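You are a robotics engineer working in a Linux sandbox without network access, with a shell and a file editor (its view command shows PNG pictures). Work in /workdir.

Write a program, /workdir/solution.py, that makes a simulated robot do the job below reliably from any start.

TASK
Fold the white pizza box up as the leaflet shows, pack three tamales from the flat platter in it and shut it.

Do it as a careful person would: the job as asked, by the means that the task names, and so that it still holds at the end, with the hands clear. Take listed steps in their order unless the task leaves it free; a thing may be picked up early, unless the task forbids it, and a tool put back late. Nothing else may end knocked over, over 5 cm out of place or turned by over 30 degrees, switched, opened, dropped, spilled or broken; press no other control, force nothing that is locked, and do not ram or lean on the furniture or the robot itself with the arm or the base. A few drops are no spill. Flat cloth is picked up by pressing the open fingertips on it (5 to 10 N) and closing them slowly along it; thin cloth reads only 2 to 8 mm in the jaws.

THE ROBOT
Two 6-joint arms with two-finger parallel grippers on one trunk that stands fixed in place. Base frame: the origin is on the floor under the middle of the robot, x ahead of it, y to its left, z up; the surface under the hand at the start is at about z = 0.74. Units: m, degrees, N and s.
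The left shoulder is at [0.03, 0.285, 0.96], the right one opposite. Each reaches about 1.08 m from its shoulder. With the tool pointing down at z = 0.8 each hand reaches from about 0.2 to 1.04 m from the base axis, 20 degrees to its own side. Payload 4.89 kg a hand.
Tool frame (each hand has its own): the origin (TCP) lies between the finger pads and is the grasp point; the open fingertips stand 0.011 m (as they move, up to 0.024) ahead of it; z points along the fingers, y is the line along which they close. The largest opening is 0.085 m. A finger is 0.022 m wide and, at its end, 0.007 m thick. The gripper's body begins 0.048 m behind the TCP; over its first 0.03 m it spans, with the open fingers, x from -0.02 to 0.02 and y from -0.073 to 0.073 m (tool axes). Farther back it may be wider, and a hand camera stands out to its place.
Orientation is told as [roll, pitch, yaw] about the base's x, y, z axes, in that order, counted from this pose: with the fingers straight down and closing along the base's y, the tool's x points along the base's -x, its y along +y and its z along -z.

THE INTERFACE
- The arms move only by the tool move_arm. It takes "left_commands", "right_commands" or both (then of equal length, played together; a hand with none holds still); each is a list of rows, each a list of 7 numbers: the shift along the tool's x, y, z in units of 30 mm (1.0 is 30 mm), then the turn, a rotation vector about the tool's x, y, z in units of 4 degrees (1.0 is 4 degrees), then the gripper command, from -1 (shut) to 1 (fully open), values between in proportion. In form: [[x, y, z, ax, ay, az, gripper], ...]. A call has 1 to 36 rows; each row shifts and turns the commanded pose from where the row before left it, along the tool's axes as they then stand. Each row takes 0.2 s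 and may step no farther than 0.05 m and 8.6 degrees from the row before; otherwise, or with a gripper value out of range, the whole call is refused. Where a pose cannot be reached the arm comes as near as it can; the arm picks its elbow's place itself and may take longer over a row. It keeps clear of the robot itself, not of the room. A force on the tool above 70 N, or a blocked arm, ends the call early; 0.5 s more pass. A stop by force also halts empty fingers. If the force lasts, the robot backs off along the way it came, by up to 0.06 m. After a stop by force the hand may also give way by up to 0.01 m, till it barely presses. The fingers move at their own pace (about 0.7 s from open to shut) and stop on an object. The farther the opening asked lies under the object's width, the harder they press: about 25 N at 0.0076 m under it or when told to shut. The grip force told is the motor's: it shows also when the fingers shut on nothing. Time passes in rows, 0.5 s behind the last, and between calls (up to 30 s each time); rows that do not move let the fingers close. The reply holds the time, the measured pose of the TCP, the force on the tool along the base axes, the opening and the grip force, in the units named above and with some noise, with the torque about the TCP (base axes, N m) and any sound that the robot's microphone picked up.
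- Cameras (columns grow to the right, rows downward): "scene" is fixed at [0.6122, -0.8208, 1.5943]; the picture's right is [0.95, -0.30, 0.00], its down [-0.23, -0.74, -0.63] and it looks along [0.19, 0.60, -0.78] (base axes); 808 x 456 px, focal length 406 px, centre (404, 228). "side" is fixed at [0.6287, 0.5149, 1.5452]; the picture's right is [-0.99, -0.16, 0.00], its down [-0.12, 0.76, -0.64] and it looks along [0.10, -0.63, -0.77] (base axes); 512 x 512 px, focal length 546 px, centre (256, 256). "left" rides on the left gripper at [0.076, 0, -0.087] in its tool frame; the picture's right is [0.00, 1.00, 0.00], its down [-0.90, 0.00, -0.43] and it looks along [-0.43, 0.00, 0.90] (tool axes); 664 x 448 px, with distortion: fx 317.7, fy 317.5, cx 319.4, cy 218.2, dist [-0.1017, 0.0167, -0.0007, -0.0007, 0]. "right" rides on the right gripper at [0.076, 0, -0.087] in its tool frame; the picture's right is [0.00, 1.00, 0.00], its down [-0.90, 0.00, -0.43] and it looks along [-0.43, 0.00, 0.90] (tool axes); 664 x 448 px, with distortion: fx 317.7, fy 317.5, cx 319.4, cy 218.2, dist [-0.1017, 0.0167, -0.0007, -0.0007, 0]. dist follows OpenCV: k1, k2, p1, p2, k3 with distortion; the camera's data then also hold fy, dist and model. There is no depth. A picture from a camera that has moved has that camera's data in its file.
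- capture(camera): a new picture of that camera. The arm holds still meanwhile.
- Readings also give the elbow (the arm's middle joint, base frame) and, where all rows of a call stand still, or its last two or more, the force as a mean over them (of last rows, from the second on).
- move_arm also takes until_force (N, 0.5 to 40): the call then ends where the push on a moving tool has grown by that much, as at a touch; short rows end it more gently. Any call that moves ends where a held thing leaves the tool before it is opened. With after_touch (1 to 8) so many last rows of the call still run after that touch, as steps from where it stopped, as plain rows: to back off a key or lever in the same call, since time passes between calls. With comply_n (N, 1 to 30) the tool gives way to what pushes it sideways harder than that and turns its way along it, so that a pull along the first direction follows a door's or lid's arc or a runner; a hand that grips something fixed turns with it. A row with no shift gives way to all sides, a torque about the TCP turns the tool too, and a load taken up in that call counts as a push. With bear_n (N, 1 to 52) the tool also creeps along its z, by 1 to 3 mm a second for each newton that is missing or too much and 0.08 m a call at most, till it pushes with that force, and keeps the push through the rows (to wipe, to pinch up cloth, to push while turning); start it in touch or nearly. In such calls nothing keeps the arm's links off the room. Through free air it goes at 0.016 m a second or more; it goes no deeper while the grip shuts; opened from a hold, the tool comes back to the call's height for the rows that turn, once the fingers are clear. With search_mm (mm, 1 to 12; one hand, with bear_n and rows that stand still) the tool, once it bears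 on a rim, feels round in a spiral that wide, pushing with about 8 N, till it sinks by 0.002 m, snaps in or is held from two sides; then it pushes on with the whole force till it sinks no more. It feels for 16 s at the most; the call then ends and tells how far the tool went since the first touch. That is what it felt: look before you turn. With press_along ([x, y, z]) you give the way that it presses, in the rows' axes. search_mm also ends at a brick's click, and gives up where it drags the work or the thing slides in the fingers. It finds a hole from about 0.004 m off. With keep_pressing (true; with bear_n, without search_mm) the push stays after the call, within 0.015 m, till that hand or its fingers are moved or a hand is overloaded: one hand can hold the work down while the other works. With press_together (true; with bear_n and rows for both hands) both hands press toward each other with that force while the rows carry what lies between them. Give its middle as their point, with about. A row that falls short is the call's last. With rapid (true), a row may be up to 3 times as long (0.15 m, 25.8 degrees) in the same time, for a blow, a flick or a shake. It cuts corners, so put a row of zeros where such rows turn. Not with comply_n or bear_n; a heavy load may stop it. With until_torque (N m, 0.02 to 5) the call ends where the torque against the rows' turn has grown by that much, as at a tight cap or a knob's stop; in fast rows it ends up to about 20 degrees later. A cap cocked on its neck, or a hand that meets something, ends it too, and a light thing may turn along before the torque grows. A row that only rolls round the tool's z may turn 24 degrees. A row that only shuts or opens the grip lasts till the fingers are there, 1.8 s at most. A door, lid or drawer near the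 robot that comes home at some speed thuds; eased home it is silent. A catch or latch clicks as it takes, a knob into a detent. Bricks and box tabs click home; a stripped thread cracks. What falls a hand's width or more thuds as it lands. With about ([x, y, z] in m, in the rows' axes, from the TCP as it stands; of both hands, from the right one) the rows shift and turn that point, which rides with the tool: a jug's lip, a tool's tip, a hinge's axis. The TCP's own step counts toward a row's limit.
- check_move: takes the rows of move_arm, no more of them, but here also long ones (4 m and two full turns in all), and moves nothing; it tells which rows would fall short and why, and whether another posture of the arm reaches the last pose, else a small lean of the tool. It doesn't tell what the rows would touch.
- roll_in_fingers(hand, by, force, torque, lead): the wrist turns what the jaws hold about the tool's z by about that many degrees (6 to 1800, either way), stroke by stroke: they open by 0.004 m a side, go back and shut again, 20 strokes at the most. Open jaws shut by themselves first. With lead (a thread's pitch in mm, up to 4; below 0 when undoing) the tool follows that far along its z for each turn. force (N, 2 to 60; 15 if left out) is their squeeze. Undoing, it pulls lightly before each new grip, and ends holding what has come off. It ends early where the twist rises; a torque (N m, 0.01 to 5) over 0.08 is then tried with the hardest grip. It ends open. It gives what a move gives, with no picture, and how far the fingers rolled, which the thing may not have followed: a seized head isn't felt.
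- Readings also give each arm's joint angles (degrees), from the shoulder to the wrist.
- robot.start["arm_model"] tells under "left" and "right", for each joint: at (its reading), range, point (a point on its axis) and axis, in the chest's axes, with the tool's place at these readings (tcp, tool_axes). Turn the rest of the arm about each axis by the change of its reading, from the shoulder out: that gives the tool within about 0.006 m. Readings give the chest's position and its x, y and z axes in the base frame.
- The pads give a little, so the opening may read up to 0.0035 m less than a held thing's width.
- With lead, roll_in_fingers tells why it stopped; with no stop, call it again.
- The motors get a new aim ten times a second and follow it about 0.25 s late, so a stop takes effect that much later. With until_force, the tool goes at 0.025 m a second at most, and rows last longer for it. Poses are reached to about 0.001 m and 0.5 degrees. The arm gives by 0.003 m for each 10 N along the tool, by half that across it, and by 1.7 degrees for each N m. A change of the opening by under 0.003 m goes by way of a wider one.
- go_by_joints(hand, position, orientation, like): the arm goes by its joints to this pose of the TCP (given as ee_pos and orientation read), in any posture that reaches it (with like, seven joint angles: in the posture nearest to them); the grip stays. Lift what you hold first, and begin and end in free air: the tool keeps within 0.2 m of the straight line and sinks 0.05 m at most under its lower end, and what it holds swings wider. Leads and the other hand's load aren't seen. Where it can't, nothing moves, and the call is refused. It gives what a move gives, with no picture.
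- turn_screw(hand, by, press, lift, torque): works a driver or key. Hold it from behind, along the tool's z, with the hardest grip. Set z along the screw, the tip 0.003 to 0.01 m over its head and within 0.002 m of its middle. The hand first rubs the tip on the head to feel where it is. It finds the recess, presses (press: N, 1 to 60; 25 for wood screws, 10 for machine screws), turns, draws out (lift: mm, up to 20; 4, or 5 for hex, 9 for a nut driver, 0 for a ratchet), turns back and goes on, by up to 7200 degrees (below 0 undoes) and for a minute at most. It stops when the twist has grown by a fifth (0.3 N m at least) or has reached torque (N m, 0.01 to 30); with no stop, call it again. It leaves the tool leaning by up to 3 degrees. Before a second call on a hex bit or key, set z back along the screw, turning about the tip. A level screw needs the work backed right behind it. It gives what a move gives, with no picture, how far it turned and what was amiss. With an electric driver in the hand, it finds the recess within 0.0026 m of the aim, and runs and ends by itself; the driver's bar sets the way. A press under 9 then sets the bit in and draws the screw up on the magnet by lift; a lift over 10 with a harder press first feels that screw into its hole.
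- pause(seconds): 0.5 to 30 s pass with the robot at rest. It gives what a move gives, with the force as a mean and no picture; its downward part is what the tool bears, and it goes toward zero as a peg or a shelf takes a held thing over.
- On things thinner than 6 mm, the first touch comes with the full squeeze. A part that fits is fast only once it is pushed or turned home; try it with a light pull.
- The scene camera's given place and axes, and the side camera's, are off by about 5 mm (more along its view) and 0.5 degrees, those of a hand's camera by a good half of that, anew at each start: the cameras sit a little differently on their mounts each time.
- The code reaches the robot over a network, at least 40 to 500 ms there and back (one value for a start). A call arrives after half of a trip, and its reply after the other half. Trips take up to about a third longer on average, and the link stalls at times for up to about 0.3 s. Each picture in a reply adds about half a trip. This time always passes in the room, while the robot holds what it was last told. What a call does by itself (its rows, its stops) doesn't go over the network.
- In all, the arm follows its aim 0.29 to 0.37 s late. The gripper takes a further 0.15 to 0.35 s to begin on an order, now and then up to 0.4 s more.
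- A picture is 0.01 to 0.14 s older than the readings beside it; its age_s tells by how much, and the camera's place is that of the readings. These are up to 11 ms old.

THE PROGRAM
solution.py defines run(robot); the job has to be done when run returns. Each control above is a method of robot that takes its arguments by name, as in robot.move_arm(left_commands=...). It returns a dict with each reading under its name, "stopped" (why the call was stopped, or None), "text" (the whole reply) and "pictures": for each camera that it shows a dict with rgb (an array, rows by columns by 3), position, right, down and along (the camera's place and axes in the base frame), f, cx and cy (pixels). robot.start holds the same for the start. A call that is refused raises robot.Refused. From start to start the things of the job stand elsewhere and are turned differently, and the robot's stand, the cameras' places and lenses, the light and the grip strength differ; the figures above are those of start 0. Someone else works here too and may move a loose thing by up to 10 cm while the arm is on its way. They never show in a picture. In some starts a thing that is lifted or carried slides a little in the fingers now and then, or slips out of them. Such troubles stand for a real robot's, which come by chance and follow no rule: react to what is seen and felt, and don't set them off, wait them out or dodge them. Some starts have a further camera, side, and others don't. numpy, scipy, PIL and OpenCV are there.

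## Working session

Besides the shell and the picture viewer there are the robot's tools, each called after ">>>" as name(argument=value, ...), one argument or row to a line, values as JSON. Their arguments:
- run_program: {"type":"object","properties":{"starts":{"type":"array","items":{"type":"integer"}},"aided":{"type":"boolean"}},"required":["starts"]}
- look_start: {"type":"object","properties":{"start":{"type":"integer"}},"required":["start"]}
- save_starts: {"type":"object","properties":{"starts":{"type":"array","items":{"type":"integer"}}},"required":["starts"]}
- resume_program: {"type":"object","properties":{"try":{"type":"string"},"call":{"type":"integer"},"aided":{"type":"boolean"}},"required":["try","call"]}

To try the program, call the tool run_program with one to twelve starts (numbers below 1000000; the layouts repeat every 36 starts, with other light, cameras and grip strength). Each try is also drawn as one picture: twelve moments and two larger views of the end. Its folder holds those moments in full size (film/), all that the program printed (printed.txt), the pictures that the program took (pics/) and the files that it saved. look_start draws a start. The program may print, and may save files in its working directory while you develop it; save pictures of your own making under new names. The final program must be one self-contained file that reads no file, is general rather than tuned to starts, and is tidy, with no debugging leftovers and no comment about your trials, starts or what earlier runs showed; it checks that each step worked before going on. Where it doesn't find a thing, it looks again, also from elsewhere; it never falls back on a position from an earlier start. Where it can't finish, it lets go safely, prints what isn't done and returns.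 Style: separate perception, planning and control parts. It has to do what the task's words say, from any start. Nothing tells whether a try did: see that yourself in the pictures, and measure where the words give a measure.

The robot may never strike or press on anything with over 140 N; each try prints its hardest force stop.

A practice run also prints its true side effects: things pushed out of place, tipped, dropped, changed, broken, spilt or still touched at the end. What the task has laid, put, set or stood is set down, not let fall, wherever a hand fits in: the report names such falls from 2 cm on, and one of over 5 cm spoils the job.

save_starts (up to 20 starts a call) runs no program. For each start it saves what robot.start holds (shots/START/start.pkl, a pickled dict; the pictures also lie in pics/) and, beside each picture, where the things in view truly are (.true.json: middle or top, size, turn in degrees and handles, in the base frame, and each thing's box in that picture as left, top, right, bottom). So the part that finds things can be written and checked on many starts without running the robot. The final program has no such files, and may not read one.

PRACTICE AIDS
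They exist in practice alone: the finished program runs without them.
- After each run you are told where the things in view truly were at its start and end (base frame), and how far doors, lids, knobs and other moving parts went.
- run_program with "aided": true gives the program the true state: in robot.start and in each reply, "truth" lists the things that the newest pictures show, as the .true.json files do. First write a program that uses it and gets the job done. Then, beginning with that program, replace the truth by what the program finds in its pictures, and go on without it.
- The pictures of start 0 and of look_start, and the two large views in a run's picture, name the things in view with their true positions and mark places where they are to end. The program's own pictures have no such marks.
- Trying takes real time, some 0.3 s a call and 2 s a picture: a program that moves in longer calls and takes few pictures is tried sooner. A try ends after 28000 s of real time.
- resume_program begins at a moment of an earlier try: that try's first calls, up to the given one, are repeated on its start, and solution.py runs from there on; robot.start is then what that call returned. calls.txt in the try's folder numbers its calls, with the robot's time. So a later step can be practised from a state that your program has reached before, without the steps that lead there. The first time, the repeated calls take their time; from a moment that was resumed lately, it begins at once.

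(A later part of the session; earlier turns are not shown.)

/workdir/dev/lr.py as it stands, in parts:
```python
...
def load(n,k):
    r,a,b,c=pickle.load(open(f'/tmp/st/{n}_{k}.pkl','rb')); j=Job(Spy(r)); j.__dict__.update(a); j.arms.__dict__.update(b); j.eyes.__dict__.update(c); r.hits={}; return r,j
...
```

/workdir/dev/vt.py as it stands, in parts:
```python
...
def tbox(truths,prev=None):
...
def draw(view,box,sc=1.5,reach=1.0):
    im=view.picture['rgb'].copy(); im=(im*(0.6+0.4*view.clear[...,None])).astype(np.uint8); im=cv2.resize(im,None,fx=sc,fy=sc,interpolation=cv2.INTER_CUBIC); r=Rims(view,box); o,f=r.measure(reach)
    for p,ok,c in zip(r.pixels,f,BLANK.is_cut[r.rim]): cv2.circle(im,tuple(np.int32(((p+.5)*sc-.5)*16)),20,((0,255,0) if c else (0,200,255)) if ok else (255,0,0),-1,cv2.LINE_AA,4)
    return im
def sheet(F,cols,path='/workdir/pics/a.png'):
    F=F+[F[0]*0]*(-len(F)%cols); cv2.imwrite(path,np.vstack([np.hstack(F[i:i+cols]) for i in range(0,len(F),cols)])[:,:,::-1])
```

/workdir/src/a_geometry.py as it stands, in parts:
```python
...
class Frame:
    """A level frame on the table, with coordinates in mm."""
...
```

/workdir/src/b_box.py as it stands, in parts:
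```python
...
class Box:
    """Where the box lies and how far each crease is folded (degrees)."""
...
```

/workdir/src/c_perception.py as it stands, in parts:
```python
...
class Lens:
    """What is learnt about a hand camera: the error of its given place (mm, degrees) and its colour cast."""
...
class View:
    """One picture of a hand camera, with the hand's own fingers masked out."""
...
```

```bash
cd /workdir; sed -n 8,45p runs/029_start2/moves.txt | cut -c1-130; echo; sed -n 8,30p runs/029_start1/moves.txt | cut -c1-130; echo;  sed -n 8,22p runs/029_start5/moves.txt | cut -c1-130; grep -E "look|TROUB|==" runs/029_start5/log.txt | head -14 | cut -c1-120
```

```text
#18 29s L[864, -82, 779] F[0, 0, 0] o0.1 R[726, -300, 778] F[0, 0, 0] o0.0 845,-123,146  [(917, 254, 759, 141.0, 0), (868, 198, 75
#19 30s L[864, -84, 768] F[-3, 5, 12] o0.1 R[727, -299, 768] F[-6, -2, 20] o0.0 845,-123,146  [(917, 254, 759, 141.0, 0), (868, 19
#20 33s L[865, -118, 768] F[0, 6, 14] o0.1 R[729, -329, 768] F[0, 8, 20] o0.0 848,-149,146  [(917, 254, 759, 141.0, 0), (868, 198,
#21 34s L[865, -81, 846] F[0, 1, 0] o0.1 R[715, -349, 847] F[0, 0, 0] o0.0 848,-150,146  [(917, 254, 759, 141.0, 0), (868, 198, 75
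#24 36s L[868, -72, 846] F[0, 0, -1] o0.1 R[717, -342, 847] F[0, -1, 0] o0.0 848,-150,146  [(917, 254, 759, 141.0, 0), (868, 198, 
#27 39s L[866, -108, 779] F[0, 0, 0] o0.1 R[728, -327, 778] F[0, 0, 0] o0.0 848,-150,146  [(917, 254, 759, 141.0, 0), (868, 198, 7
#28 41s L[867, -112, 768] F[-2, 4, 13] o0.1 R[729, -326, 768] F[-6, -1, 21] o0.0 848,-150,146  [(917, 254, 759, 141.0, 0), (868, 1
#29 47s L[741, -134, 768] F[6, 1, 11] o0.1 R[780, -382, 768] F[-11, 0, 23] o0.0 815,-167,167  [(917, 254, 759, 141.0, 0), (868, 19
#30 48s L[712, -104, 846] F[0, -1, 0] o0.1 R[782, -403, 846] F[0, 0, 0] o0.0 814,-167,168  [(917, 254, 759, 141.0, 0), (868, 198, 
#33 51s L[831, -95, 847] F[1, 0, 0] o0.1 R[766, -394, 846] F[-1, 0, 1] o0.0 814,-167,168  [(917, 254, 759, 141.0, 0), (868, 198, 7
#36 54s L[824, -125, 778] F[0, 0, 0] o0.1 R[770, -376, 777] F[0, -1, 0] o0.0 814,-167,168  [(917, 254, 759, 141.0, 0), (868, 198, 
#37 56s L[824, -126, 769] F[-2, 6, 15] o0.1 R[770, -374, 768] F[-8, -2, 18] o0.0 815,-167,168  [(917, 254, 759, 141.0, 0), (868, 1
#38 59s L[755, -131, 769] F[7, 0, 13] o0.1 R[768, -379, 768] F[1, 7, 21] o0.0 807,-170,169  [(917, 254, 759, 141.0, 0), (868, 198,
#39 60s L[751, -99, 845] F[0, 0, -1] o0.1 R[767, -403, 846] F[0, -1, 0] o0.0 806,-170,170  [(917, 254, 759, 141.0, 0), (868, 198, 
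#42 63s L[820, -99, 846] F[1, 0, 0] o0.1 R[766, -400, 846] F[0, -1, 1] o0.0 806,-170,170  [(917, 254, 759, 141.0, 0), (868, 198, 7
#45 66s L[814, -126, 778] F[0, 0, 1] o0.1 R[770, -379, 777] F[-1, 0, 0] o0.0 806,-170,169  [(917, 254, 759, 141.0, 0), (868, 198, 
#46 68s L[815, -126, 778] F[0, 0, -1] o0.1 R[768, -381, 778] F[0, 0, 0] o0.0 806,-170,169  [(917, 254, 759, 141.0, 0), (868, 198, 
#47 70s L[814, -129, 769] F[-3, 6, 15] o0.1 R[768, -379, 768] F[-4, 0, 20] o0.0 806,-170,169  [(917, 254, 759, 141.0, 0), (868, 19
#48 72s L[758, -130, 769] F[6, 0, 13] o0.1 R[766, -380, 768] F[2, 6, 20] o0.0 804,-170,170  [(917, 254, 759, 141.0, 0), (868, 198,
#49 74s L[754, -95, 848] F[0, 0, 0] o0.1 R[764, -401, 846] F[-1, 0, 0] o0.0 802,-171,170  [(917, 254, 759, 141.0, 0), (868, 198, 7
#52 76s L[816, -99, 848] F[0, 1, 0] o0.1 R[762, -399, 846] F[0, 1, 0] o0.0 802,-171,170  [(917, 254, 759, 141.0, 0), (868, 198, 75
#55 80s L[811, -127, 779] F[0, 1, 0] o0.1 R[765, -381, 778] F[1, 0, 1] o0.0 802,-171,170  [(917, 254, 759, 141.0, 0), (868, 198, 7
#56 82s L[810, -130, 768] F[-2, 4, 16] o0.1 R[766, -380, 768] F[-4, -4, 20] o0.0 802,-171,170  [(917, 254, 759, 141.0, 0), (868, 1
#57 84s L[759, -130, 769] F[8, 1, 13] o0.1 R[766, -381, 768] F[-5, 4, 20] o0.0 802,-171,170  [(917, 254, 759, 141.0, 0), (868, 198
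#58 86s L[755, -96, 846] F[0, 0, 0] o0.1 R[767, -402, 845] F[0, -1, 0] o0.0 802,-171,170  [(917, 254, 759, 141.0, 0), (868, 198, 7
#61 89s L[817, -98, 847] F[0, 0, 0] o0.1 R[764, -400, 845] F[0, 0, 0] o0.0 802,-171,170  [(917, 254, 759, 141.0, 0), (868, 198, 75
#64 92s L[811, -128, 778] F[0, 0, 0] o0.1 R[765, -381, 778] F[0, 0, 0] o0.0 802,-171,170  [(917, 254, 759, 141.0, 0), (868, 198, 7
#65 94s L[810, -130, 769] F[-5, 6, 14] o0.1 R[766, -380, 768] F[-7, -3, 20] o0.0 802,-171,170  [(917, 254, 759, 141.0, 0), (868, 1
#66 97s L[757, -130, 769] F[6, -1, 12] o0.1 R[765, -380, 768] F[-2, 2, 20] o0.0 802,-171,170  [(917, 254, 759, 141.0, 0), (868, 19
#67 98s L[754, -94, 847] F[-1, 0, 0] o0.1 R[765, -401, 845] F[-1, 0, 0] o0.0 802,-171,170  [(917, 254, 759, 141.0, 0), (868, 198, 
#70 102s L[817, -97, 847] F[0, 0, 0] o0.1 R[763, -399, 844] F[1, 0, 0] o0.0 802,-171,170  [(917, 254, 759, 141.0, 0), (868, 198, 7
#73 105s L[810, -128, 779] F[0, 0, 0] o0.1 R[766, -381, 777] F[0, 0, 1] o0.0 802,-171,170  [(917, 254, 759, 141.0, 0), (868, 198, 
#74 107s L[809, -129, 769] F[-5, 6, 16] o0.1 R[766, -379, 768] F[-6, -2, 18] o0.0 802,-171,170  [(917, 254, 759, 141.0, 0), (868, 
#75 110s L[757, -129, 769] F[8, 0, 12] o0.1 R[765, -379, 768] F[-6, 4, 22] o0.0 802,-171,170  [(917, 254, 759, 141.0, 0), (868, 19
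#76 111s L[751, -94, 846] F[0, -1, 0] o0.1 R[767, -401, 844] F[0, -1, 0] o0.0 802,-171,170  [(917, 254, 759, 141.0, 0), (868, 198,
#79 114s L[752, -65, 915] F[-1, 0, 0] o0.1 R[768, -419, 918] F[0, 0, 1] o0.0 802,-171,170  [(917, 254, 759, 141.0, 0), (868, 198, 
#80 116s L[662, 147, 1080] F[0, 0, 0] o0.1 R[660, -498, 1082] F[0, 0, 1] o0.0 802,-171,170  [(917, 254, 759, 141.0, 0), (868, 198,
#81 121s L[725, 197, 1122] F[0, 0, 0] o85.1 R[718, -220, 1122] F[-1, 0, 1] o84.7 802,-171,170  [(917, 254, 759, 141.0, 0), (868, 1

#18 28s L[775, -42, 778] F[-1, -1, 0] o0.0 R[686, -283, 778] F[-1, 1, 0] o0.2 760,-84,160  [(881, 356, 759, -50.0, 0), (760, 267, 
#19 30s L[775, -44, 769] F[-2, 7, 18] o0.0 R[687, -282, 768] F[-4, -2, 19] o0.2 760,-84,160  [(881, 356, 759, -50.0, 0), (760, 267
#20 34s L[708, -136, 769] F[4, 6, 15] o0.0 R[727, -385, 768] F[-5, 7, 21] o0.2 739,-149,173  [(881, 356, 759, -50.0, 0), (760, 267
#21 35s L[704, -104, 846] F[-1, 0, 0] o0.0 R[728, -408, 845] F[0, 0, 0] o0.2 738,-150,173  [(881, 356, 759, -50.0, 0), (760, 267, 
#24 38s L[748, -76, 847] F[0, 0, 0] o0.0 R[711, -379, 846] F[-1, 1, 0] o0.2 738,-150,173  [(881, 356, 759, -50.0, 0), (760, 267, 7
#27 41s L[743, -106, 778] F[0, 0, 0] o0.0 R[713, -361, 778] F[0, 0, 1] o0.2 738,-150,173  [(881, 356, 759, -50.0, 0), (760, 267, 7
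#28 43s L[744, -108, 769] F[-4, 6, 18] o0.0 R[713, -360, 768] F[-6, -2, 18] o0.2 738,-150,173  [(881, 356, 759, -50.0, 0), (760, 2
#29 45s L[715, -126, 769] F[4, 4, 14] o0.0 R[718, -375, 768] F[-4, 9, 21] o0.2 731,-160,176  [(881, 356, 759, -50.0, 0), (760, 267
#30 46s L[710, -94, 846] F[1, 0, 0] o0.0 R[718, -398, 846] F[0, 0, 0] o0.2 731,-161,177  [(881, 356, 759, -50.0, 0), (760, 267, 75
#33 48s L[735, -87, 847] F[0, 0, 0] o0.0 R[715, -390, 846] F[1, 0, 0] o0.2 731,-161,177  [(881, 356, 759, -50.0, 0), (760, 267, 75
#36 52s L[733, -116, 779] F[-1, -1, 0] o0.0 R[717, -372, 778] F[0, 0, 0] o0.2 731,-161,177  [(881, 356, 759, -50.0, 0), (760, 267,
#37 54s L[733, -116, 779] F[0, 0, 0] o0.0 R[718, -373, 778] F[0, 0, 0] o0.2 731,-161,177  [(881, 356, 759, -50.0, 0), (760, 267, 7
#38 55s L[734, -118, 769] F[-4, 7, 17] o0.0 R[718, -372, 768] F[-6, 0, 21] o0.2 731,-161,177  [(881, 356, 759, -50.0, 0), (760, 26
#39 57s L[718, -126, 769] F[6, 2, 15] o0.0 R[718, -374, 768] F[0, 11, 23] o0.2 730,-161,177  [(881, 356, 759, -50.0, 0), (760, 267
#40 58s L[712, -92, 846] F[-1, 0, 0] o0.0 R[717, -397, 844] F[0, 0, -1] o0.2 729,-162,177  [(881, 356, 759, -50.0, 0), (760, 267, 
#43 60s L[733, -88, 847] F[0, 0, 0] o0.0 R[716, -392, 844] F[0, 0, 0] o0.2 729,-162,177  [(881, 356, 759, -50.0, 0), (760, 267, 75
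#46 64s L[732, -118, 778] F[0, 0, 0] o0.0 R[718, -376, 778] F[0, 0, 0] o0.2 729,-162,177  [(881, 356, 759, -50.0, 0), (760, 267, 7
#47 66s L[731, -120, 769] F[-4, 7, 18] o0.0 R[718, -374, 768] F[-6, 0, 22] o0.2 729,-162,177  [(881, 356, 759, -50.0, 0), (760, 26
#48 67s L[717, -125, 769] F[6, 3, 15] o0.0 R[717, -374, 768] F[-1, 8, 23] o0.2 729,-162,177  [(881, 356, 759, -50.0, 0), (760, 267
#49 68s L[713, -92, 845] F[0, -1, 0] o0.0 R[716, -397, 845] F[1, 0, 0] o0.2 728,-162,177  [(881, 356, 759, -50.0, 0), (760, 267, 7
#52 70s L[732, -89, 846] F[-1, 0, 1] o0.0 R[716, -393, 845] F[-1, 0, 0] o0.2 728,-162,177  [(881, 356, 759, -50.0, 0), (760, 267, 
#55 73s L[731, -118, 778] F[1, 0, 0] o0.0 R[717, -376, 777] F[0, 0, -1] o0.2 728,-162,177  [(881, 356, 759, -50.0, 0), (760, 267, 
#56 75s L[731, -121, 769] F[-4, 6, 18] o0.0 R[717, -374, 768] F[-6, -1, 22] o0.2 728,-162,177  [(881, 356, 759, -50.0, 0), (760, 2

#18 29s L[783, 96, 778] F[0, 0, 0] o0.0 R[760, -160, 778] F[-1, 1, 0] o0.0 780,52,175  [(982, 244, 759, -162.0, 0), (964, 317, 759
#19 31s L[783, 94, 768] F[-7, 6, 19] o0.0 R[760, -159, 768] F[-6, -4, 20] o0.0 780,52,175  [(982, 244, 759, -162.0, 0), (964, 317,
#20 38s L[760, -156, 769] F[2, 7, 16] o0.0 R[765, -406, 768] F[-1, 7, 21] o0.0 779,-141,178  [(982, 244, 759, -162.0, 0), (964, 31
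#21 40s L[758, -124, 845] F[0, 0, -1] o0.0 R[764, -430, 845] F[0, 0, 0] o0.0 779,-143,178  [(982, 244, 759, -162.0, 0), (964, 317,
#24 42s L[780, -69, 846] F[1, 0, 0] o0.0 R[770, -374, 845] F[0, 0, 0] o0.0 779,-143,178  [(982, 244, 759, -162.0, 0), (964, 317, 7
#27 45s L[779, -99, 778] F[1, -1, 0] o0.0 R[770, -356, 777] F[0, 0, 0] o0.0 779,-143,178  [(982, 244, 759, -162.0, 0), (964, 317, 
#28 47s L[780, -101, 769] F[-4, 7, 18] o0.0 R[770, -355, 768] F[-5, -4, 21] o0.0 779,-143,178  [(982, 244, 759, -162.0, 0), (964, 
#29 48s L[762, -127, 769] F[4, 7, 15] o0.0 R[764, -377, 768] F[1, 7, 21] o0.0 771,-160,179  [(982, 244, 759, -162.0, 0), (964, 317
#30 50s L[758, -95, 846] F[0, 0, 1] o0.0 R[761, -400, 845] F[0, 0, 0] o0.0 770,-161,179  [(982, 244, 759, -162.0, 0), (964, 317, 7
#33 54s L[770, -74, 846] F[0, 0, 0] o0.0 R[610, -157, 843] F[-1, 0, 0] o0.0 770,-161,179  [(982, 244, 759, -162.0, 0), (964, 317, 
#36 57s L[770, -110, 777] F[-1, 0, 1] o0.0 R[613, -158, 775] F[0, 0, 1] o0.0 770,-161,179  [(982, 244, 759, -162.0, 0), (964, 317,
#37 59s L[770, -110, 777] F[0, 1, 0] o0.0 R[612, -158, 776] F[0, 0, 0] o0.0 770,-161,179  [(982, 244, 759, -162.0, 0), (964, 317, 
#38 60s L[770, -112, 774] F[0, 0, -1] o0.0 R[612, -158, 776] F[-1, 0, 0] o0.0 770,-161,179  [(982, 244, 759, -162.0, 0), (964, 317
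#39 63s L[771, -114, 769] F[-6, 6, 20] o0.0 R[611, -158, 776] F[0, -1, 0] o0.0 770,-161,179  [(982, 244, 759, -162.0, 0), (964, 31
#40 64s L[771, -114, 769] F[-8, 6, 25] o0.0 R[611, -158, 776] F[0, 0, 0] o0.0 770,-161,179  [(982, 244, 759, -162.0, 0), (964, 317
#1 4s == finding the box
#3 4s look 780,53,175 err[0.5, -0.4, 0.2] n332 s0.51 d0.3 
#14 22s == folding up the near side
#17 26s look 780,52,175 err[0.5, -0.2, -0.3] n435 s0.95 d0.2 
#23 40s look 779,-143,178 err[0.2, -0.0, -0.2] n389 s0.93 d0.2 
#26 42s look 778,-142,178 err[0.7, -0.2, -0.2] n429 s0.94 d0.2 
#32 50s look 769,-161,179 err[0.6, -0.3, -0.1] n412 s0.93 d0.2 
#35 54s look 769,-161,179 err[0.3, -0.0, 0.0] n369 s0.86 d0.2 
#45 73s look 774,-162,179 err[-0.4, 0.3, 0.0] n170 s0.81 d0.4 S+=22(22)
#51 88s look 774,-162,180 err[0.1, -0.3, -0.2] n390 s0.96 d0.2 S+=87(88)
#51 88s == folding up the far side
#54 92s look 774,-161,180 err[0.5, -0.4, -0.4] n390 s0.95 d0.2 
#60 100s look 766,-165,180 err[0.4, -0.4, -0.3] n381 s0.95 d0.2 
#63 104s look 766,-165,180 err[0.5, -0.0, -0.2] n378 s0.96 d0.2 
```

View /workdir/runs/029_start2/film.png

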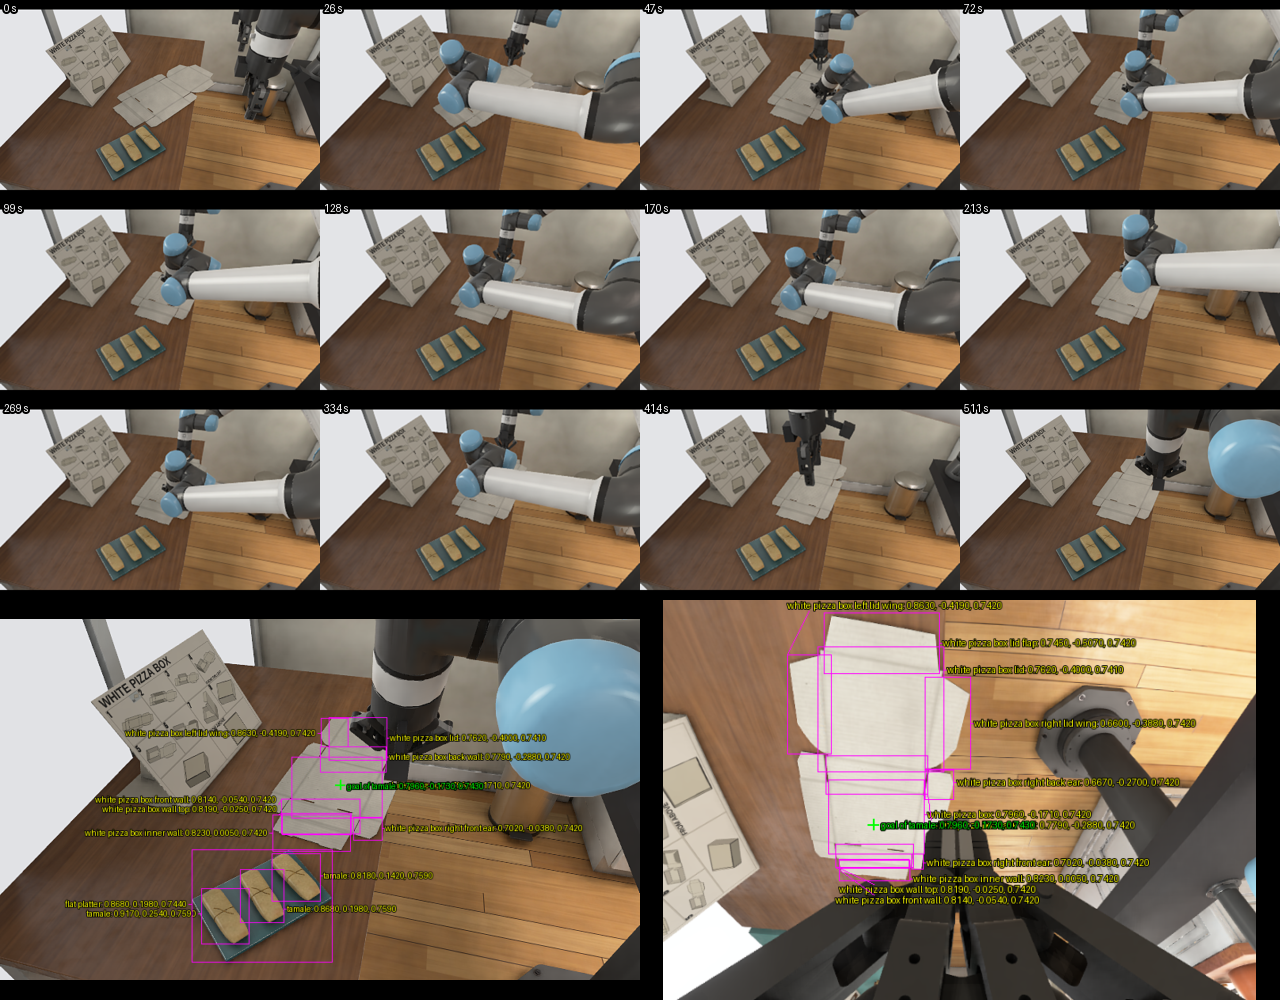

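```bash
cd /workdir; f(){ awk -v a=$2 -v b=$3 '{n=substr($1,2)+0} n>=a&&n<=b' runs/$1/moves.txt | sed -E 's/\[\(.*//; s/(S[+-]|E[+-]-|front)=(89|90) //g' | cut -c1-200; }; f 029_start29 257 301; echo; grep -A12 "shutting" runs/029_start5/log.txt | cut -c1-170; grep -A12 "shutting" runs/029_start1/log.txt | cut -c1-170; grep -A8 "locking" runs/029_start5/log.txt | cut -c1-170;  grep -A6 "locking" runs/029_start1/log.txt | cut -c1-170
```

```text
#257 515s L[645, 80, 846] F[0, 0, 0] o40.3 R[748, -327, 853] F[-1, 0, 1] o40.3 718,-239,-1 top=93 inner=86 flap=52 W-=94 E++=92 
#260 519s L[640, 18, 782] F[0, -2, 0] o39.8 R[749, -328, 793] F[1, 0, 0] o40.3 718,-239,-1 W-=94 top=93 inner=86 flap=52 W+=95 
#261 521s L[642, 18, 783] F[0, 0, 0] o40.3 R[749, -328, 793] F[0, -1, 1] o40.3 718,-239,-1 W-=94 top=93 inner=86 flap=52 W+=95 
#262 524s L[642, 18, 783] F[-2, 3, 1] o3.0 R[749, -328, 793] F[1, -3, 0] o9.4 718,-239,-1 W-=94 top=93 inner=88 flap=52 W+=95 
#263 529s L[643, -134, 907] F[1, -1, -3] o3.0 R[749, -329, 795] F[2, -2, 6] o9.4 717,-239,-1 W-=91 top=88 inner=93 lid=46 flap=52 E-+=85 
#264 532s L[646, -20, 936] F[0, 0, 1] o39.6 R[749, -327, 794] F[-2, 0, 3] o9.4 717,-238,-1 top=87 inner=94 W-=91 flap=52 lid=17 E++=92 
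#267 535s L[647, -20, 935] F[0, -1, -1] o39.6 R[748, -328, 793] F[0, 0, 0] o30.3 718,-238,-1 top=86 inner=93 W-=91 flap=52 lid=17 E++=92 
#268 537s L[652, -5, 1008] F[0, 0, 0] o39.6 R[747, -325, 868] F[0, 0, 0] o30.3 718,-238,-1 top=86 inner=93 flap=52 W-=91 E++=92 E-+=79 
#269 539s L[658, 153, 1083] F[0, 0, 0] o39.6 R[664, -406, 1078] F[0, -1, 0] o30.3 718,-238,-1 flap=52 top=86 inner=93 W-=91 lid=17 W+=95 
#270 542s L[720, 202, 1120] F[0, 0, 0] o85.0 R[724, -291, 1119] F[0, 0, 0] o84.6 718,-238,-1 flap=52 top=86 inner=93 E++=92 E-+=79 W-=91 
#273 547s L[722, 156, 1018] F[0, -1, 0] o0.0 R[748, -330, 849] F[-1, 0, 0] o39.8 718,-238,-1 top=86 inner=93 flap=52 E++=92 E-+=79 back=10 
#276 550s L[722, 156, 1018] F[-1, 0, 0] o0.0 R[747, -330, 790] F[0, 0, 0] o39.8 718,-238,-1 top=86 inner=93 E++=92 flap=52 E-+=79 back=10 
#277 552s L[722, 156, 1018] F[-1, 0, 0] o0.0 R[748, -328, 793] F[0, 0, 0] o39.8 718,-238,-1 top=86 inner=93 E++=92 flap=52 E-+=79 back=10 
#278 555s L[722, 156, 1018] F[0, 0, 0] o0.0 R[749, -327, 793] F[0, 0, 0] o9.7 717,-238,-0 top=86 inner=95 E++=92 flap=52 E-+=79 back=11 
#279 557s L[722, 114, 784] F[1, 0, 0] o0.0 R[749, -327, 793] F[-1, 0, 0] o9.7 717,-239,-0 top=86 inner=95 flap=52 lid=16 W+=95 W-=91 
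#280 561s L[720, -122, 973] F[-1, -1, 0] o0.0 R[749, -327, 793] F[1, -1, 0] o9.7 717,-238,-0 flap=53 top=86 inner=95 lid=72 W+=95 W-=91 
#281 562s L[721, -152, 971] F[1, 0, 0] o0.0 R[749, -327, 793] F[-2, 0, 0] o9.7 717,-238,0 flap=54 top=86 inner=95 lid=78 W+=95 W-=91 
#282 566s L[721, -152, 971] F[0, 0, 2] o0.0 R[720, -403, 901] F[0, 1, 0] o0.1 717,-238,-0 flap=58 lid=76 top=84 W+=95 W-=91 inner=95 E++=92 E-+=82 
#283 570s L[721, -242, 880] F[0, 0, 2] o0.0 R[720, -403, 902] F[-1, 0, 1] o0.1 717,-238,-0 top=84 inner=95 E++=92 flap=122 E-+=79 W+=95 
#286 574s L[721, -242, 880] F[1, 0, 0] o0.0 R[720, -335, 895] F[-1, -1, 0] o0.1 717,-238,-0 top=84 inner=95 E++=92 E-+=79 back=8 W+=95 
#287 576s L[721, -242, 880] F[0, 0, 0] o0.0 R[717, -336, 895] F[-1, 1, 0] o0.1 717,-238,-0 top=84 inner=95 E++=92 E-+=79 back=8 W+=95 
#288 578s L[721, -242, 880] F[0, 0, 0] o0.0 R[716, -336, 886] F[0, 0, 0] o0.1 717,-238,-0 top=84 inner=95 E++=92 E-+=79 back=8 W+=95 
#289 582s L[718, -120, 793] F[0, 1, 0] o0.0 R[716, -336, 886] F[0, 1, 1] o0.1 717,-238,-0 back=3 E++=92 E-+=79 top=84 lid=26 inner=95 W+=95 W-=91 
#290 588s L[719, -120, 793] F[0, 1, 0] o0.0 R[716, -328, 824] F[0, 0, 0] o0.1 717,-238,-0 top=84 back=3 inner=95 E++=92 E-+=79 lid=26 W+=95 W-=91 
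#291 589s L[721, -89, 860] F[0, 0, 0] o0.0 R[716, -328, 823] F[-1, 0, 0] o0.1 717,-238,-0 top=84 inner=95 lid=26 W+=95 W-=91 back=3 E-+=79 E++=92 
#292 592s L[719, -244, 847] F[0, 0, 0] o0.0 R[716, -328, 824] F[0, 0, 1] o0.1 717,-238,-0 top=84 inner=95 E++=92 E-+=79 back=3 lid=26 
#293 594s L[717, -245, 847] F[0, 0, 1] o0.0 R[716, -328, 824] F[-1, 0, 0] o0.1 717,-238,-0 top=84 inner=95 E++=92 E-+=79 back=3 lid=26 
#294 595s L[717, -248, 839] F[0, 0, 0] o0.0 R[716, -328, 824] F[0, 0, 0] o0.1 717,-238,-0 top=84 inner=95 E++=92 E-+=79 back=3 lid=26 
#295 598s L[717, -248, 839] F[0, 0, 0] o0.0 R[716, -382, 853] F[0, 0, 0] o0.1 717,-238,-0 top=84 inner=95 E++=92 E-+=79 back=3 lid=26 
#296 600s L[718, -250, 815] F[-1, 0, 0] o0.0 R[716, -382, 853] F[0, 0, 0] o0.1 717,-238,-0 top=84 inner=95 E++=92 E-+=79 back=3 lid=26 
#297 602s L[719, -249, 917] F[0, 0, 0] o0.0 R[716, -382, 853] F[0, 0, 0] o0.1 717,-238,-0 top=84 inner=95 E++=92 E-+=79 back=3 W+=95 
#298 604s L[701, -118, 1001] F[-1, 0, 0] o85.2 R[699, -360, 999] F[-1, 0, -1] o85.2 717,-238,-0 top=84 W-=91 inner=95 flap=55 W+=95 E-+=79 lid=26 E++=92 
#299 608s L[701, -118, 1001] F[0, 0, -1] o85.2 R[699, -360, 999] F[1, -1, -1] o85.2 717,-238,-0 top=84 W-=91 inner=95 flap=55 W+=95 E-+=79 lid=26 E++=92 

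#279 558s == shutting the box
#282 567s look 769,-79,179 err[-0.3, -1.0, -0.4] n126 s0.45 d0.6 
#282 567s TROUBLE the box isn't seen clearly | 769,-80,179 top=92 E--=90 inner=88 front=90 flap=51 W+=95 E+-=90 S-=90 S+=90 W-=94
#287 577s look 767,-80,180 err[1.3, 0.4, 0.2] n375 s0.90 d0.5 E++=96(89)
#287 577s == shutting the box
#290 582s look 769,-79,179 err[-0.4, -0.8, -0.3] n142 s0.56 d0.6 
#297 598s look 767,-78,179 err[1.5, -0.6, 0.3] n163 s0.74 d0.6 back=17 flap=46(51)
#305 617s look 767,-80,179 err[0.4, 1.2, 0.1] n109 s0.77 d1.0 
#319 651s look 766,-86,179 err[1.2, -0.3, -0.4] n283 s0.87 d0.5 back=87(88) lid=91(94) E++=85(90) E-+=85(90)
#321 657s END 768,-86,179 E++=90 top=90 E+-=90 back=88 front=90 inner=89 flap=86 lid=94 E-+=90 W+=92 S+=90
#407 708s == shutting the box
#410 717s look 723,-79,179 err[-0.7, -1.5, -0.0] n181 s0.73 d0.6 
#416 731s look 721,-78,179 err[0.7, -1.5, 0.3] n160 s0.84 d0.6 back=17
#424 751s look 721,-78,179 err[-0.3, 0.1, 0.2] n107 s0.78 d1.0 
#440 788s look 721,-84,179 err[-0.9, -0.9, -0.1] n310 s0.86 d0.5 back=85(88) lid=93(94) E++=84(90) E-+=85(90)
#442 794s END 720,-85,179 top=92 E++=90 back=88 E+-=90 front=90 inner=88 flap=86 E-+=90 lid=94 E--=90 W+=92
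#104 188s == locking the front wall
#107 193s look 764,-167,179 err[1.3, 0.3, -0.1] n215 s0.92 d0.3 E+-=102(89)
#118 216s look 766,-167,179 err[1.2, -0.5, -0.3] n73 s0.77 d1.0 front=1(0) E+-=102(89)
#124 230s look 767,-168,178 err[0.7, 1.4, -0.6] n27 s0.57 d4.4 front=36(10) top=0(9) E+-=102(89)
#124 230s TROUBLE the box isn't seen clearly | 767,-167,179 E++=89 E-+=86 S+=84 S-=83 top=9 E+-=89 E--=88 front=10
#129 239s look 765,-168,179 err[1.3, 0.2, 0.2] n416 s0.88 d0.3 front=14(10) top=0(9)
#129 239s == locking the front wall
#132 244s look 765,-169,179 err[1.4, 0.5, -0.0] n190 s0.92 d0.5 front=14(10) top=0(9)
#142 270s look 769,-167,179 err[-0.0, 1.4, -0.4] n120 s0.83 d1.4 top=88(97) inner=33(39)
#148 288s {'heard': 'click, click'}
#155 301s look 761,-80,-180 err[0.9, -0.1, 0.0] n254 s0.94 d0.5 front=89(90) top=51(92) inner=49(87)
#155 301s == folding up the near wing
#158 306s look 762,-80,-180 err[0.4, 0.0, 0.1] n252 s0.92 d0.4 
#168 326s look 765,-81,-179 err[-0.3, -0.4, -0.2] n94 s0.67 d0.9 W+=21(21)
#174 341s look 764,-81,-179 err[0.1, 0.1, -0.1] n242 s0.93 d0.4 W+=95(95)
#235 350s == locking the front wall
#238 354s look 727,-165,178 err[-0.1, -1.6, -0.1] n230 s0.85 d0.3 
#245 365s look 727,-165,178 err[-0.2, -1.4, -0.1] n233 s0.89 d0.3 
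#248 367s look 727,-166,178 err[-0.3, -0.8, -0.2] n203 s0.91 d0.4 
#259 391s look 728,-166,178 err[-0.2, -0.8, -0.2] n75 s0.74 d0.9 front=0(-0)
#265 405s look 728,-168,178 err[-0.1, 1.7, -0.2] n64 s0.71 d1.3 front=14(10) top=0(9)
#271 422s look 728,-165,178 err[-0.4, -2.1, -0.1] n118 s0.81 d1.2 top=89(97) inner=33(40)
```

```bash
cd /workdir; f(){ awk -v a=$2 -v b=$3 '{n=substr($1,2)+0} n>=a&&n<=b' runs/$1/moves.txt | sed -E 's/\[\(.*//; s/(S[+-]|E[+-]-|front)=(89|90) //g' | cut -c1-200; }; n=$(grep -m1 "== shutting" runs/029_start1/log.txt | cut -d' ' -f1 | tr -d '#'); f 029_start1 $n $((n+12)); n=$(grep -m1 "== shutting" runs/029_start5/log.txt | cut -d' ' -f1 | tr -d '#'); f 029_start5 $n $((n+12)); ls runs/029_start29/pics | head -3; cat dev/vt.py
```

```text
#408 717s L[755, 7, 852] F[1, 1, 0] o40.2 R[643, -399, 845] F[0, 0, 0] o40.3 722,-81,179 top=93 inner=86 flap=51 W+=96 W-=94 
#411 721s L[755, 9, 793] F[1, 0, 0] o40.2 R[640, -334, 782] F[0, -1, 1] o40.3 722,-81,179 W+=96 top=93 inner=86 flap=51 W-=94 
#412 723s L[755, 8, 793] F[-2, -2, 0] o9.4 R[640, -334, 782] F[0, 2, -1] o2.7 722,-80,179 W+=94 top=93 inner=88 flap=51 W-=94 
#413 728s L[756, 10, 794] F[2, 2, 3] o9.4 R[642, -184, 912] F[-2, -2, -1] o3.0 722,-79,179 W+=91 top=93 inner=87 lid=2 flap=51 E++=90 
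#414 731s L[755, 8, 793] F[1, 0, 0] o9.4 R[644, -298, 934] F[0, 0, -1] o39.9 721,-79,179 top=93 inner=87 W+=92 flap=51 E-+=88 
#417 734s L[755, 8, 793] F[-2, 0, 0] o9.4 R[717, -395, 988] F[1, 0, 0] o0.0 722,-80,179 top=93 inner=87 flap=51 E-+=88 E++=90 back=19 
#418 736s L[755, 9, 793] F[0, 0, 0] o9.4 R[716, -429, 787] F[0, 0, 1] o0.0 722,-79,179 top=93 inner=87 flap=51 W-=94 W+=92 
#419 740s L[755, 9, 793] F[0, 0, -1] o9.4 R[720, -195, 971] F[0, -1, 0] o0.0 721,-79,179 top=93 inner=87 flap=51 lid=9 W-=94 W+=92 
#280 567s L[799, 7, 852] F[-1, 0, 1] o39.8 R[690, -398, 844] F[0, -1, 1] o40.6 769,-80,179 top=92 inner=88 flap=51 W+=95 W-=94 
#283 570s L[799, 8, 927] F[0, 1, 0] o39.8 R[694, -451, 898] F[0, 0, 0] o40.6 769,-80,179 top=92 inner=88 flap=51 W+=95 E-+=86 
#284 573s L[660, 150, 1080] F[0, 0, 0] o39.8 R[659, -532, 1081] F[0, 0, 0] o40.6 769,-80,179 top=92 flap=51 inner=88 W+=95 W-=94 
#285 577s L[720, 200, 1121] F[1, 0, 0] o84.6 R[719, -130, 1121] F[0, 0, -1] o85.2 769,-80,179 E++=89 top=92 E-+=86 inner=88 W+=95 
#288 582s L[797, 10, 853] F[0, 0, -1] o40.6 R[690, -398, 845] F[0, -1, 0] o40.4 769,-80,179 top=92 inner=88 flap=51 W+=95 W-=94 
#291 585s L[799, 10, 793] F[0, 0, 0] o40.6 R[685, -333, 783] F[1, 0, 0] o40.4 769,-80,179 W+=95 top=92 inner=88 flap=51 
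000_left.json
000_left.png
000_right.json
import sys,time,pickle,glob,json; np=None
for _f in ('src/a_geometry.py','src/b_box.py','src/c_perception.py'): exec(open('/workdir/'+_f).read())
np.set_printoptions(precision=2,suppress=True,linewidth=160)
NM={'right side':('side',1),'left side':('side',-1),'right front ear':('ear',1,-1),'left front ear':('ear',-1,-1),'right back ear':('ear',1,1),'left back ear':('ear',-1,1),'front wall':'front','wall top':'top','inner wall':'inner','back wall':'back','lid':'lid','right lid wing':('wing',1),'left lid wing':('wing',-1),'lid flap':'flap'}
PIV={'right side':(86.5,0),'left side':(-86.5,0),'front wall':(0,-91.6),'back wall':(0,91.6)}
def tbox(truths,prev=None):
    T={t['name'][16:]:t for tr in truths for t in tr if t['name'].startswith('white pizza box')}
    ang=dict(prev.angles) if prev else {}
    ang.update({NM[n]:t['now'] for n,t in T.items() if n in NM})
    if '' not in T: return Box(prev.frame,ang)
    a=[(0,0)];b=[T['']['centre'][:2]]
    for n,uv in PIV.items():
        if n in T: a.append(uv); b.append(T[n]['pivot'][:2])
    if 'lid' in T and abs(ang.get('back',0))<2:
        for n,uv in {'lid':(0,144.6),'lid flap':(0,317.5)}.items():
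            if n in T and abs(ang['lid'])<2: a.append(uv); b.append(T[n]['pivot'][:2])
    a=np.array(a)/1000; b=np.array(b); y0=np.radians(T['']['yaw'])
    H=(a-a.mean(0)).T@(b-b.mean(0))+0.005*np.array([[np.cos(y0),np.sin(y0)],[0,0]])
    y=np.arctan2(H[0,1]-H[1,0],H[0,0]+H[1,1]); R=np.array([[np.cos(y),-np.sin(y)],[np.sin(y),np.cos(y)]])
    return Box(Frame([*(b.mean(0)-R@a.mean(0)),0.74],np.degrees(y)),ang)
def err(b,t): return np.array([*t.frame.local(b.frame.origin)[:2],wrap(b.frame.yaw-t.frame.yaw)])
def draw(view,box,sc=1.5,reach=1.0):
    im=view.picture['rgb'].copy(); im=(im*(0.6+0.4*view.clear[...,None])).astype(np.uint8); im=cv2.resize(im,None,fx=sc,fy=sc,interpolation=cv2.INTER_CUBIC); r=Rims(view,box); o,f=r.measure(reach)
    for p,ok,c in zip(r.pixels,f,BLANK.is_cut[r.rim]): cv2.circle(im,tuple(np.int32(((p+.5)*sc-.5)*16)),20,((0,255,0) if c else (0,200,255)) if ok else (255,0,0),-1,cv2.LINE_AA,4)
    return im
def sheet(F,cols,path='/workdir/pics/a.png'):
    F=F+[F[0]*0]*(-len(F)%cols); cv2.imwrite(path,np.vstack([np.hstack(F[i:i+cols]) for i in range(0,len(F),cols)])[:,:,::-1])
```

```bash
cd /workdir; cat > mv.sh <<'E'
#!/bin/bash
awk -v a=$2 -v b=$3 '{n=substr($1,2)+0} n>=a&&n<=b' runs/$1/moves.txt | sed -E 's/\[\(.*//; s/ \[\]$//; s/(S[+-]|front)=(89|90) //g' | cut -c1-${4:-190}
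E
chmod +x mv.sh; ./mv.sh 029_start29 73 97; echo; ./mv.sh 029_start1 210 233; echo; ./mv.sh 029_start1 246 271
```

```text
#73 126s L[852, -118, 842] F[0, 0, -1] o0.0 R[721, -294, 845] F[0, 0, 0] o0.0 720,-235,-1 E++=-12 S+=85 S-=88 E+-=-12 E--=-24 
#76 130s L[853, -118, 841] F[1, 0, 0] o0.0 R[722, -263, 772] F[0, 1, 0] o0.0 720,-235,-1 E++=-12 S+=85 S-=88 E+-=-12 E--=-24 E-+=-24 
#77 132s L[853, -118, 841] F[0, 1, 0] o0.0 R[720, -262, 774] F[0, 0, 0] o0.0 720,-235,-1 E++=-12 S-=88 S+=85 E+-=-12 E--=-24 E-+=-24 
#78 134s L[852, -118, 842] F[0, 0, 1] o0.0 R[719, -260, 769] F[-5, -1, 14] o0.0 720,-235,-1 E++=-12 S-=88 S+=85 E+-=-12 E--=-24 E-+=-24 
#79 135s L[852, -118, 842] F[1, 0, -1] o0.0 R[719, -260, 769] F[-4, -2, 13] o0.0 720,-235,-1 E++=-12 S-=88 S+=85 E+-=-12 E--=-24 E-+=-24 
#80 139s L[779, -182, 772] F[-2, 1, 0] o0.0 R[720, -261, 769] F[-3, -2, 12] o0.0 715,-238,2 E++=172 S+=78 S-=88 E+-=-12 E--=-24 E-+=-24 
#81 141s L[781, -112, 843] F[0, 0, 0] o0.0 R[720, -261, 769] F[-2, -2, 12] o0.0 715,-238,2 E++=92 S+=78 S-=88 E+-=-12 E--=-24 
#82 147s L[664, -183, 771] F[0, 1, 1] o0.0 R[720, -261, 769] F[-3, -2, 13] o0.0 715,-238,2 E-+=148 S-=88 S+=78 E++=92 E+-=-12 E--=-24 
#83 149s L[663, -112, 842] F[0, 0, 0] o0.0 R[720, -261, 769] F[-2, -2, 12] o0.0 715,-238,2 E-+=79 S+=78 S-=85 E++=92 E+-=-12 E--=-24 
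#84 150s L[663, -112, 842] F[0, 0, 0] o0.0 R[716, -294, 847] F[0, 0, 0] o0.0 715,-238,2 E-+=79 S-=85 S+=78 E++=92 E+-=-12 E--=-24 
#87 154s L[713, -179, 846] F[0, 1, 0] o0.0 R[851, -349, 845] F[0, 0, 0] o0.0 715,-238,2 E+-=-12 E++=92 E-+=79 S-=85 S+=78 E--=-24 
#90 157s L[714, -212, 774] F[0, 1, 0] o0.0 R[851, -349, 845] F[0, 0, 0] o0.0 715,-238,2 E+-=-12 E++=92 E-+=79 S-=85 S+=78 E--=-24 
#91 159s L[714, -214, 769] F[-1, 3, 12] o0.0 R[851, -349, 845] F[0, 1, 0] o0.0 715,-239,2 E+-=-12 E++=92 E-+=79 S-=85 S+=78 E--=-24 
#92 160s L[714, -214, 769] F[0, 2, 14] o0.0 R[851, -349, 845] F[1, 0, 1] o0.0 715,-239,2 E+-=-12 E++=92 E-+=79 S-=85 S+=78 E--=-24 
#93 165s L[714, -214, 769] F[-1, 2, 14] o0.0 R[774, -287, 773] F[0, 0, 0] o0.0 715,-239,2 E+-=161 S+=83 E++=92 E-+=79 S-=85 E--=-24 
#94 167s L[714, -214, 769] F[0, 3, 14] o0.0 R[777, -356, 845] F[0, 1, 1] o0.0 715,-239,2 E+-=86 E++=92 E-+=79 S-=85 S+=82 E--=-24 
#95 172s L[714, -214, 769] F[0, 3, 14] o0.0 R[658, -292, 774] F[0, 0, 1] o0.0 715,-239,2 E--=164 S-=85 E++=92 E-+=79 S+=82 E+-=86 
#96 174s L[714, -214, 769] F[0, 3, 14] o0.0 R[662, -363, 845] F[-1, 1, 0] o0.0 715,-239,2 E--=88 E++=92 E-+=79 S-=85 S+=82 E+-=86 
#97 176s L[714, -180, 845] F[0, 0, 0] o0.0 R[663, -363, 844] F[0, 0, 0] o0.0 715,-239,2 E--=88 E++=92 E-+=79 S+=82 S-=85 E+-=86 

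#210 300s L[728, -108, 846] F[-1, 0, 0] o0.1 R[587, -274, 843] F[0, -1, 0] o0.2 725,-166,177 E++=-22 S+=88 S-=85 E--=-12 E+-=-22 
#213 304s L[725, -140, 774] F[0, -1, 0] o0.1 R[587, -274, 843] F[1, 0, 1] o0.2 725,-166,177 E++=-22 S+=88 S-=85 E--=-12 E+-=-22 E-+=-12 
#214 305s L[726, -141, 769] F[-3, 3, 9] o0.1 R[587, -274, 843] F[0, 0, 0] o0.2 725,-167,177 E++=-22 S+=88 S-=85 E--=-12 E+-=-22 E-+=-12 
#215 307s L[726, -142, 769] F[-2, 4, 12] o0.1 R[587, -274, 843] F[1, 0, 0] o0.2 725,-167,177 E++=-22 S+=88 S-=85 E--=-12 E+-=-22 E-+=-12 
#216 311s L[727, -142, 769] F[0, 3, 12] o0.1 R[663, -214, 773] F[0, 0, 1] o0.2 727,-167,178 E++=168 S+=84 S-=85 E--=-12 E+-=-22 E-+=-12 
#217 313s L[727, -142, 769] F[0, 2, 11] o0.1 R[660, -284, 843] F[-1, 0, 0] o0.2 727,-167,178 E++=90 S+=83 S-=85 E--=-12 E+-=-22 
#218 320s L[727, -142, 769] F[-1, 2, 11] o0.1 R[780, -220, 772] F[-1, 0, 0] o0.2 726,-167,178 E-+=161 S-=82 S+=83 E++=90 E--=-12 E+-=-22 
#219 322s L[727, -142, 769] F[-1, 1, 13] o0.1 R[777, -291, 843] F[1, 0, 0] o0.2 726,-167,178 E-+=89 S+=83 S-=82 E++=90 E--=-12 E+-=-22 
#220 323s L[728, -107, 846] F[0, 0, 0] o0.1 R[778, -290, 842] F[0, 0, 0] o0.2 726,-167,178 E-+=89 S+=83 S-=82 E--=-12 E+-=-22 E++=90 
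#223 328s L[598, -46, 845] F[0, 0, 0] o0.1 R[724, -225, 846] F[0, 0, 0] o0.2 726,-167,178 E+-=-22 E-+=89 E++=90 S-=82 S+=83 E--=-12 
#226 331s L[598, -46, 845] F[0, -1, 0] o0.1 R[725, -193, 774] F[0, 0, -1] o0.2 726,-167,178 E+-=-22 E++=90 E-+=89 S+=83 S-=82 E--=-12 
#227 333s L[598, -46, 845] F[0, 0, 0] o0.1 R[725, -192, 769] F[-4, -2, 14] o0.2 726,-167,178 E+-=-22 E++=90 E-+=89 S+=83 S-=82 E--=-12 
#228 334s L[598, -46, 845] F[1, 0, 1] o0.1 R[725, -192, 769] F[-5, -2, 14] o0.2 726,-167,178 E+-=-22 E++=90 E-+=89 S+=83 S-=82 E--=-12 
#229 338s L[668, -113, 773] F[1, 1, 0] o0.1 R[726, -191, 769] F[-3, -3, 16] o0.2 727,-167,178 E+-=166 S+=84 E++=90 E-+=89 S-=82 E--=-12 
#230 340s L[672, -42, 845] F[0, 0, 0] o0.1 R[726, -191, 769] F[-2, -2, 14] o0.2 727,-167,178 E+-=89 E++=90 E-+=89 S+=84 S-=82 E--=-12 
#231 346s L[785, -116, 773] F[0, 0, 0] o0.1 R[726, -191, 769] F[-2, -3, 14] o0.2 727,-167,178 E--=160 S-=83 E++=90 E-+=89 S+=84 E+-=89 
#232 348s L[788, -47, 844] F[0, 0, -1] o0.1 R[726, -191, 769] F[-3, -2, 13] o0.2 727,-167,178 E--=86 E++=90 E-+=89 S+=84 S-=82 E+-=89 
#233 350s L[788, -47, 843] F[0, 0, 0] o0.1 R[724, -225, 846] F[-1, 1, 0] o0.2 727,-167,178 E--=86 E++=90 E-+=89 S+=84 S-=82 E+-=89 

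#246 367s L[734, 56, 845] F[1, 1, -1] o0.1 R[725, -223, 846] F[0, 0, -1] o0.2 726,-167,178 E-+=89 E++=90 S-=82 S+=84 E--=86 E+-=89 
#249 371s L[735, 54, 776] F[0, 0, 0] o0.1 R[726, -194, 779] F[1, 0, 0] o0.2 726,-167,178 E-+=89 E++=90 S-=82 S+=84 E+-=89 E--=86 
#250 372s L[735, 54, 776] F[0, -1, 0] o0.1 R[726, -195, 777] F[0, -1, 0] o0.2 726,-167,178 E-+=89 E++=90 S-=82 S+=84 E+-=89 E--=86 
#251 374s L[735, 54, 776] F[0, 0, 0] o0.1 R[726, -193, 774] F[-1, 1, 0] o0.2 726,-167,178 E++=90 E-+=89 S+=84 S-=82 E+-=89 E--=86 
#252 377s L[734, 54, 777] F[0, 1, 0] o0.1 R[726, -192, 769] F[-7, -2, 25] o0.2 726,-167,178 E++=90 E-+=89 S+=84 S-=82 E+-=89 E--=86 
#253 378s L[734, 54, 777] F[0, 0, 1] o0.1 R[726, -192, 769] F[-8, -3, 25] o0.2 726,-167,178 E++=90 E-+=89 S+=84 S-=82 E+-=89 E--=86 
#254 379s L[734, 54, 777] F[0, 0, -1] o0.1 R[726, -192, 769] F[-7, -2, 24] o0.2 727,-167,178 E++=90 E-+=89 S+=84 S-=82 E+-=89 E--=86 
#255 387s L[732, 5, 843] F[0, 0, 0] o0.1 R[726, -192, 768] F[-6, -4, 24] o0.2 727,-167,178 E++=90 E-+=89 S+=84 S-=82 inner=-2 top=2 E+-=89 E--=86 
#256 388s L[732, -2, 848] F[0, 1, 0] o0.1 R[726, -192, 768] F[-6, -5, 25] o0.2 727,-167,178 E++=90 E-+=89 S+=84 S-=82 inner=-2 top=2 E+-=89 E--=86 
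#257 391s L[735, 59, 824] F[-1, 0, 0] o0.1 R[726, -192, 768] F[-5, -4, 24] o0.2 727,-167,178 E++=90 E-+=89 S+=84 S-=82 inner=-2 top=2 E+-=89 E--=86 
#260 393s L[735, 53, 776] F[0, 0, 0] o0.1 R[726, -192, 768] F[-5, -4, 25] o0.2 727,-167,178 inner=-2 top=2 E++=90 E-+=89 S+=84 S-=82 E+-=89 E--=86 
#261 402s L[734, 7, 842] F[0, 4, 2] o0.1 R[726, -192, 768] F[-5, -4, 24] o0.2 728,-167,178 inner=14 top=26 E++=90 E-+=89 S+=84 S-=82 front=28 E--=86 E+-=89 
#262 403s L[734, -1, 848] F[1, 3, 1] o0.1 R[726, -192, 768] F[-4, -4, 24] o0.2 728,-167,178 inner=13 top=26 E++=90 E-+=89 S+=84 S-=82 front=34 E--=86 E+-=89 
#263 405s L[737, 59, 824] F[0, 0, 0] o0.1 R[726, -192, 768] F[-5, -4, 24] o0.2 728,-167,178 E++=90 E-+=89 S+=84 S-=82 top=9 E+-=89 E--=86 front=10 
#266 409s L[702, 66, 768] F[0, 0, 0] o0.1 R[727, -192, 768] F[-5, -5, 25] o0.2 728,-167,178 E++=90 E-+=89 S+=84 top=9 S-=82 front=10 E+-=89 E--=86 
#267 414s L[697, -45, 864] F[1, 2, 0] o45.0 R[727, -192, 769] F[-4, -3, 24] o0.2 728,-167,178 inner=6 top=18 E++=90 E-+=89 S+=84 S-=82 E+-=89 front=82 E--=88 
#268 415s L[697, -45, 867] F[0, 0, 0] o45.0 R[727, -192, 769] F[-4, -4, 24] o0.2 728,-167,178 inner=5 top=17 E++=90 E-+=89 S+=84 S-=82 E+-=89 front=83 E--=88 
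#269 422s L[696, -77, 795] F[0, -2, 4] o45.2 R[727, -192, 769] F[-3, -4, 24] o0.2 728,-167,178 E+-=90 top=97 front=88 inner=40 E++=90 E-+=89 E--=90 
```

```bash
cd /workdir; cat > dev/vl.py <<'E'
"""offline replay of saved looks"""
exec(open('/workdir/dev/vt.py').read())
def load_look(path):
    vs,(o,y,a),loose,unsure,kw,res,T=pickle.load(open(path,'rb')); V=[]
    for p,e,t,w in vs:
        L=Lens(); L.error=e; L.tint=t; V.append(View({**p,'rgb':cv2.imdecode(p['rgb'],1)},L,w))
    prior=Box(Frame(o,y),a); got=Box(Frame(*res[:2]),res[2])
    return V,prior,loose,unsure,kw,got,tbox([list(T.values())],got),T
if __name__=='__main__' and sys.argv[0].endswith('vl.py'):
    F=[]
    for a in sys.argv[1:]:
        r,n=a.split(':'); V,prior,loose,unsure,kw,got,true,T=load_look(f'/workdir/runs/{r}/look_{int(n):03d}.pkl'); F+=[draw(v,got,1.15) for v in V]
    sheet(F,2)
E
python3 dev/vl.py 029_start5:282 029_start5:124 029_start29:86
```

```text
(no output)
```

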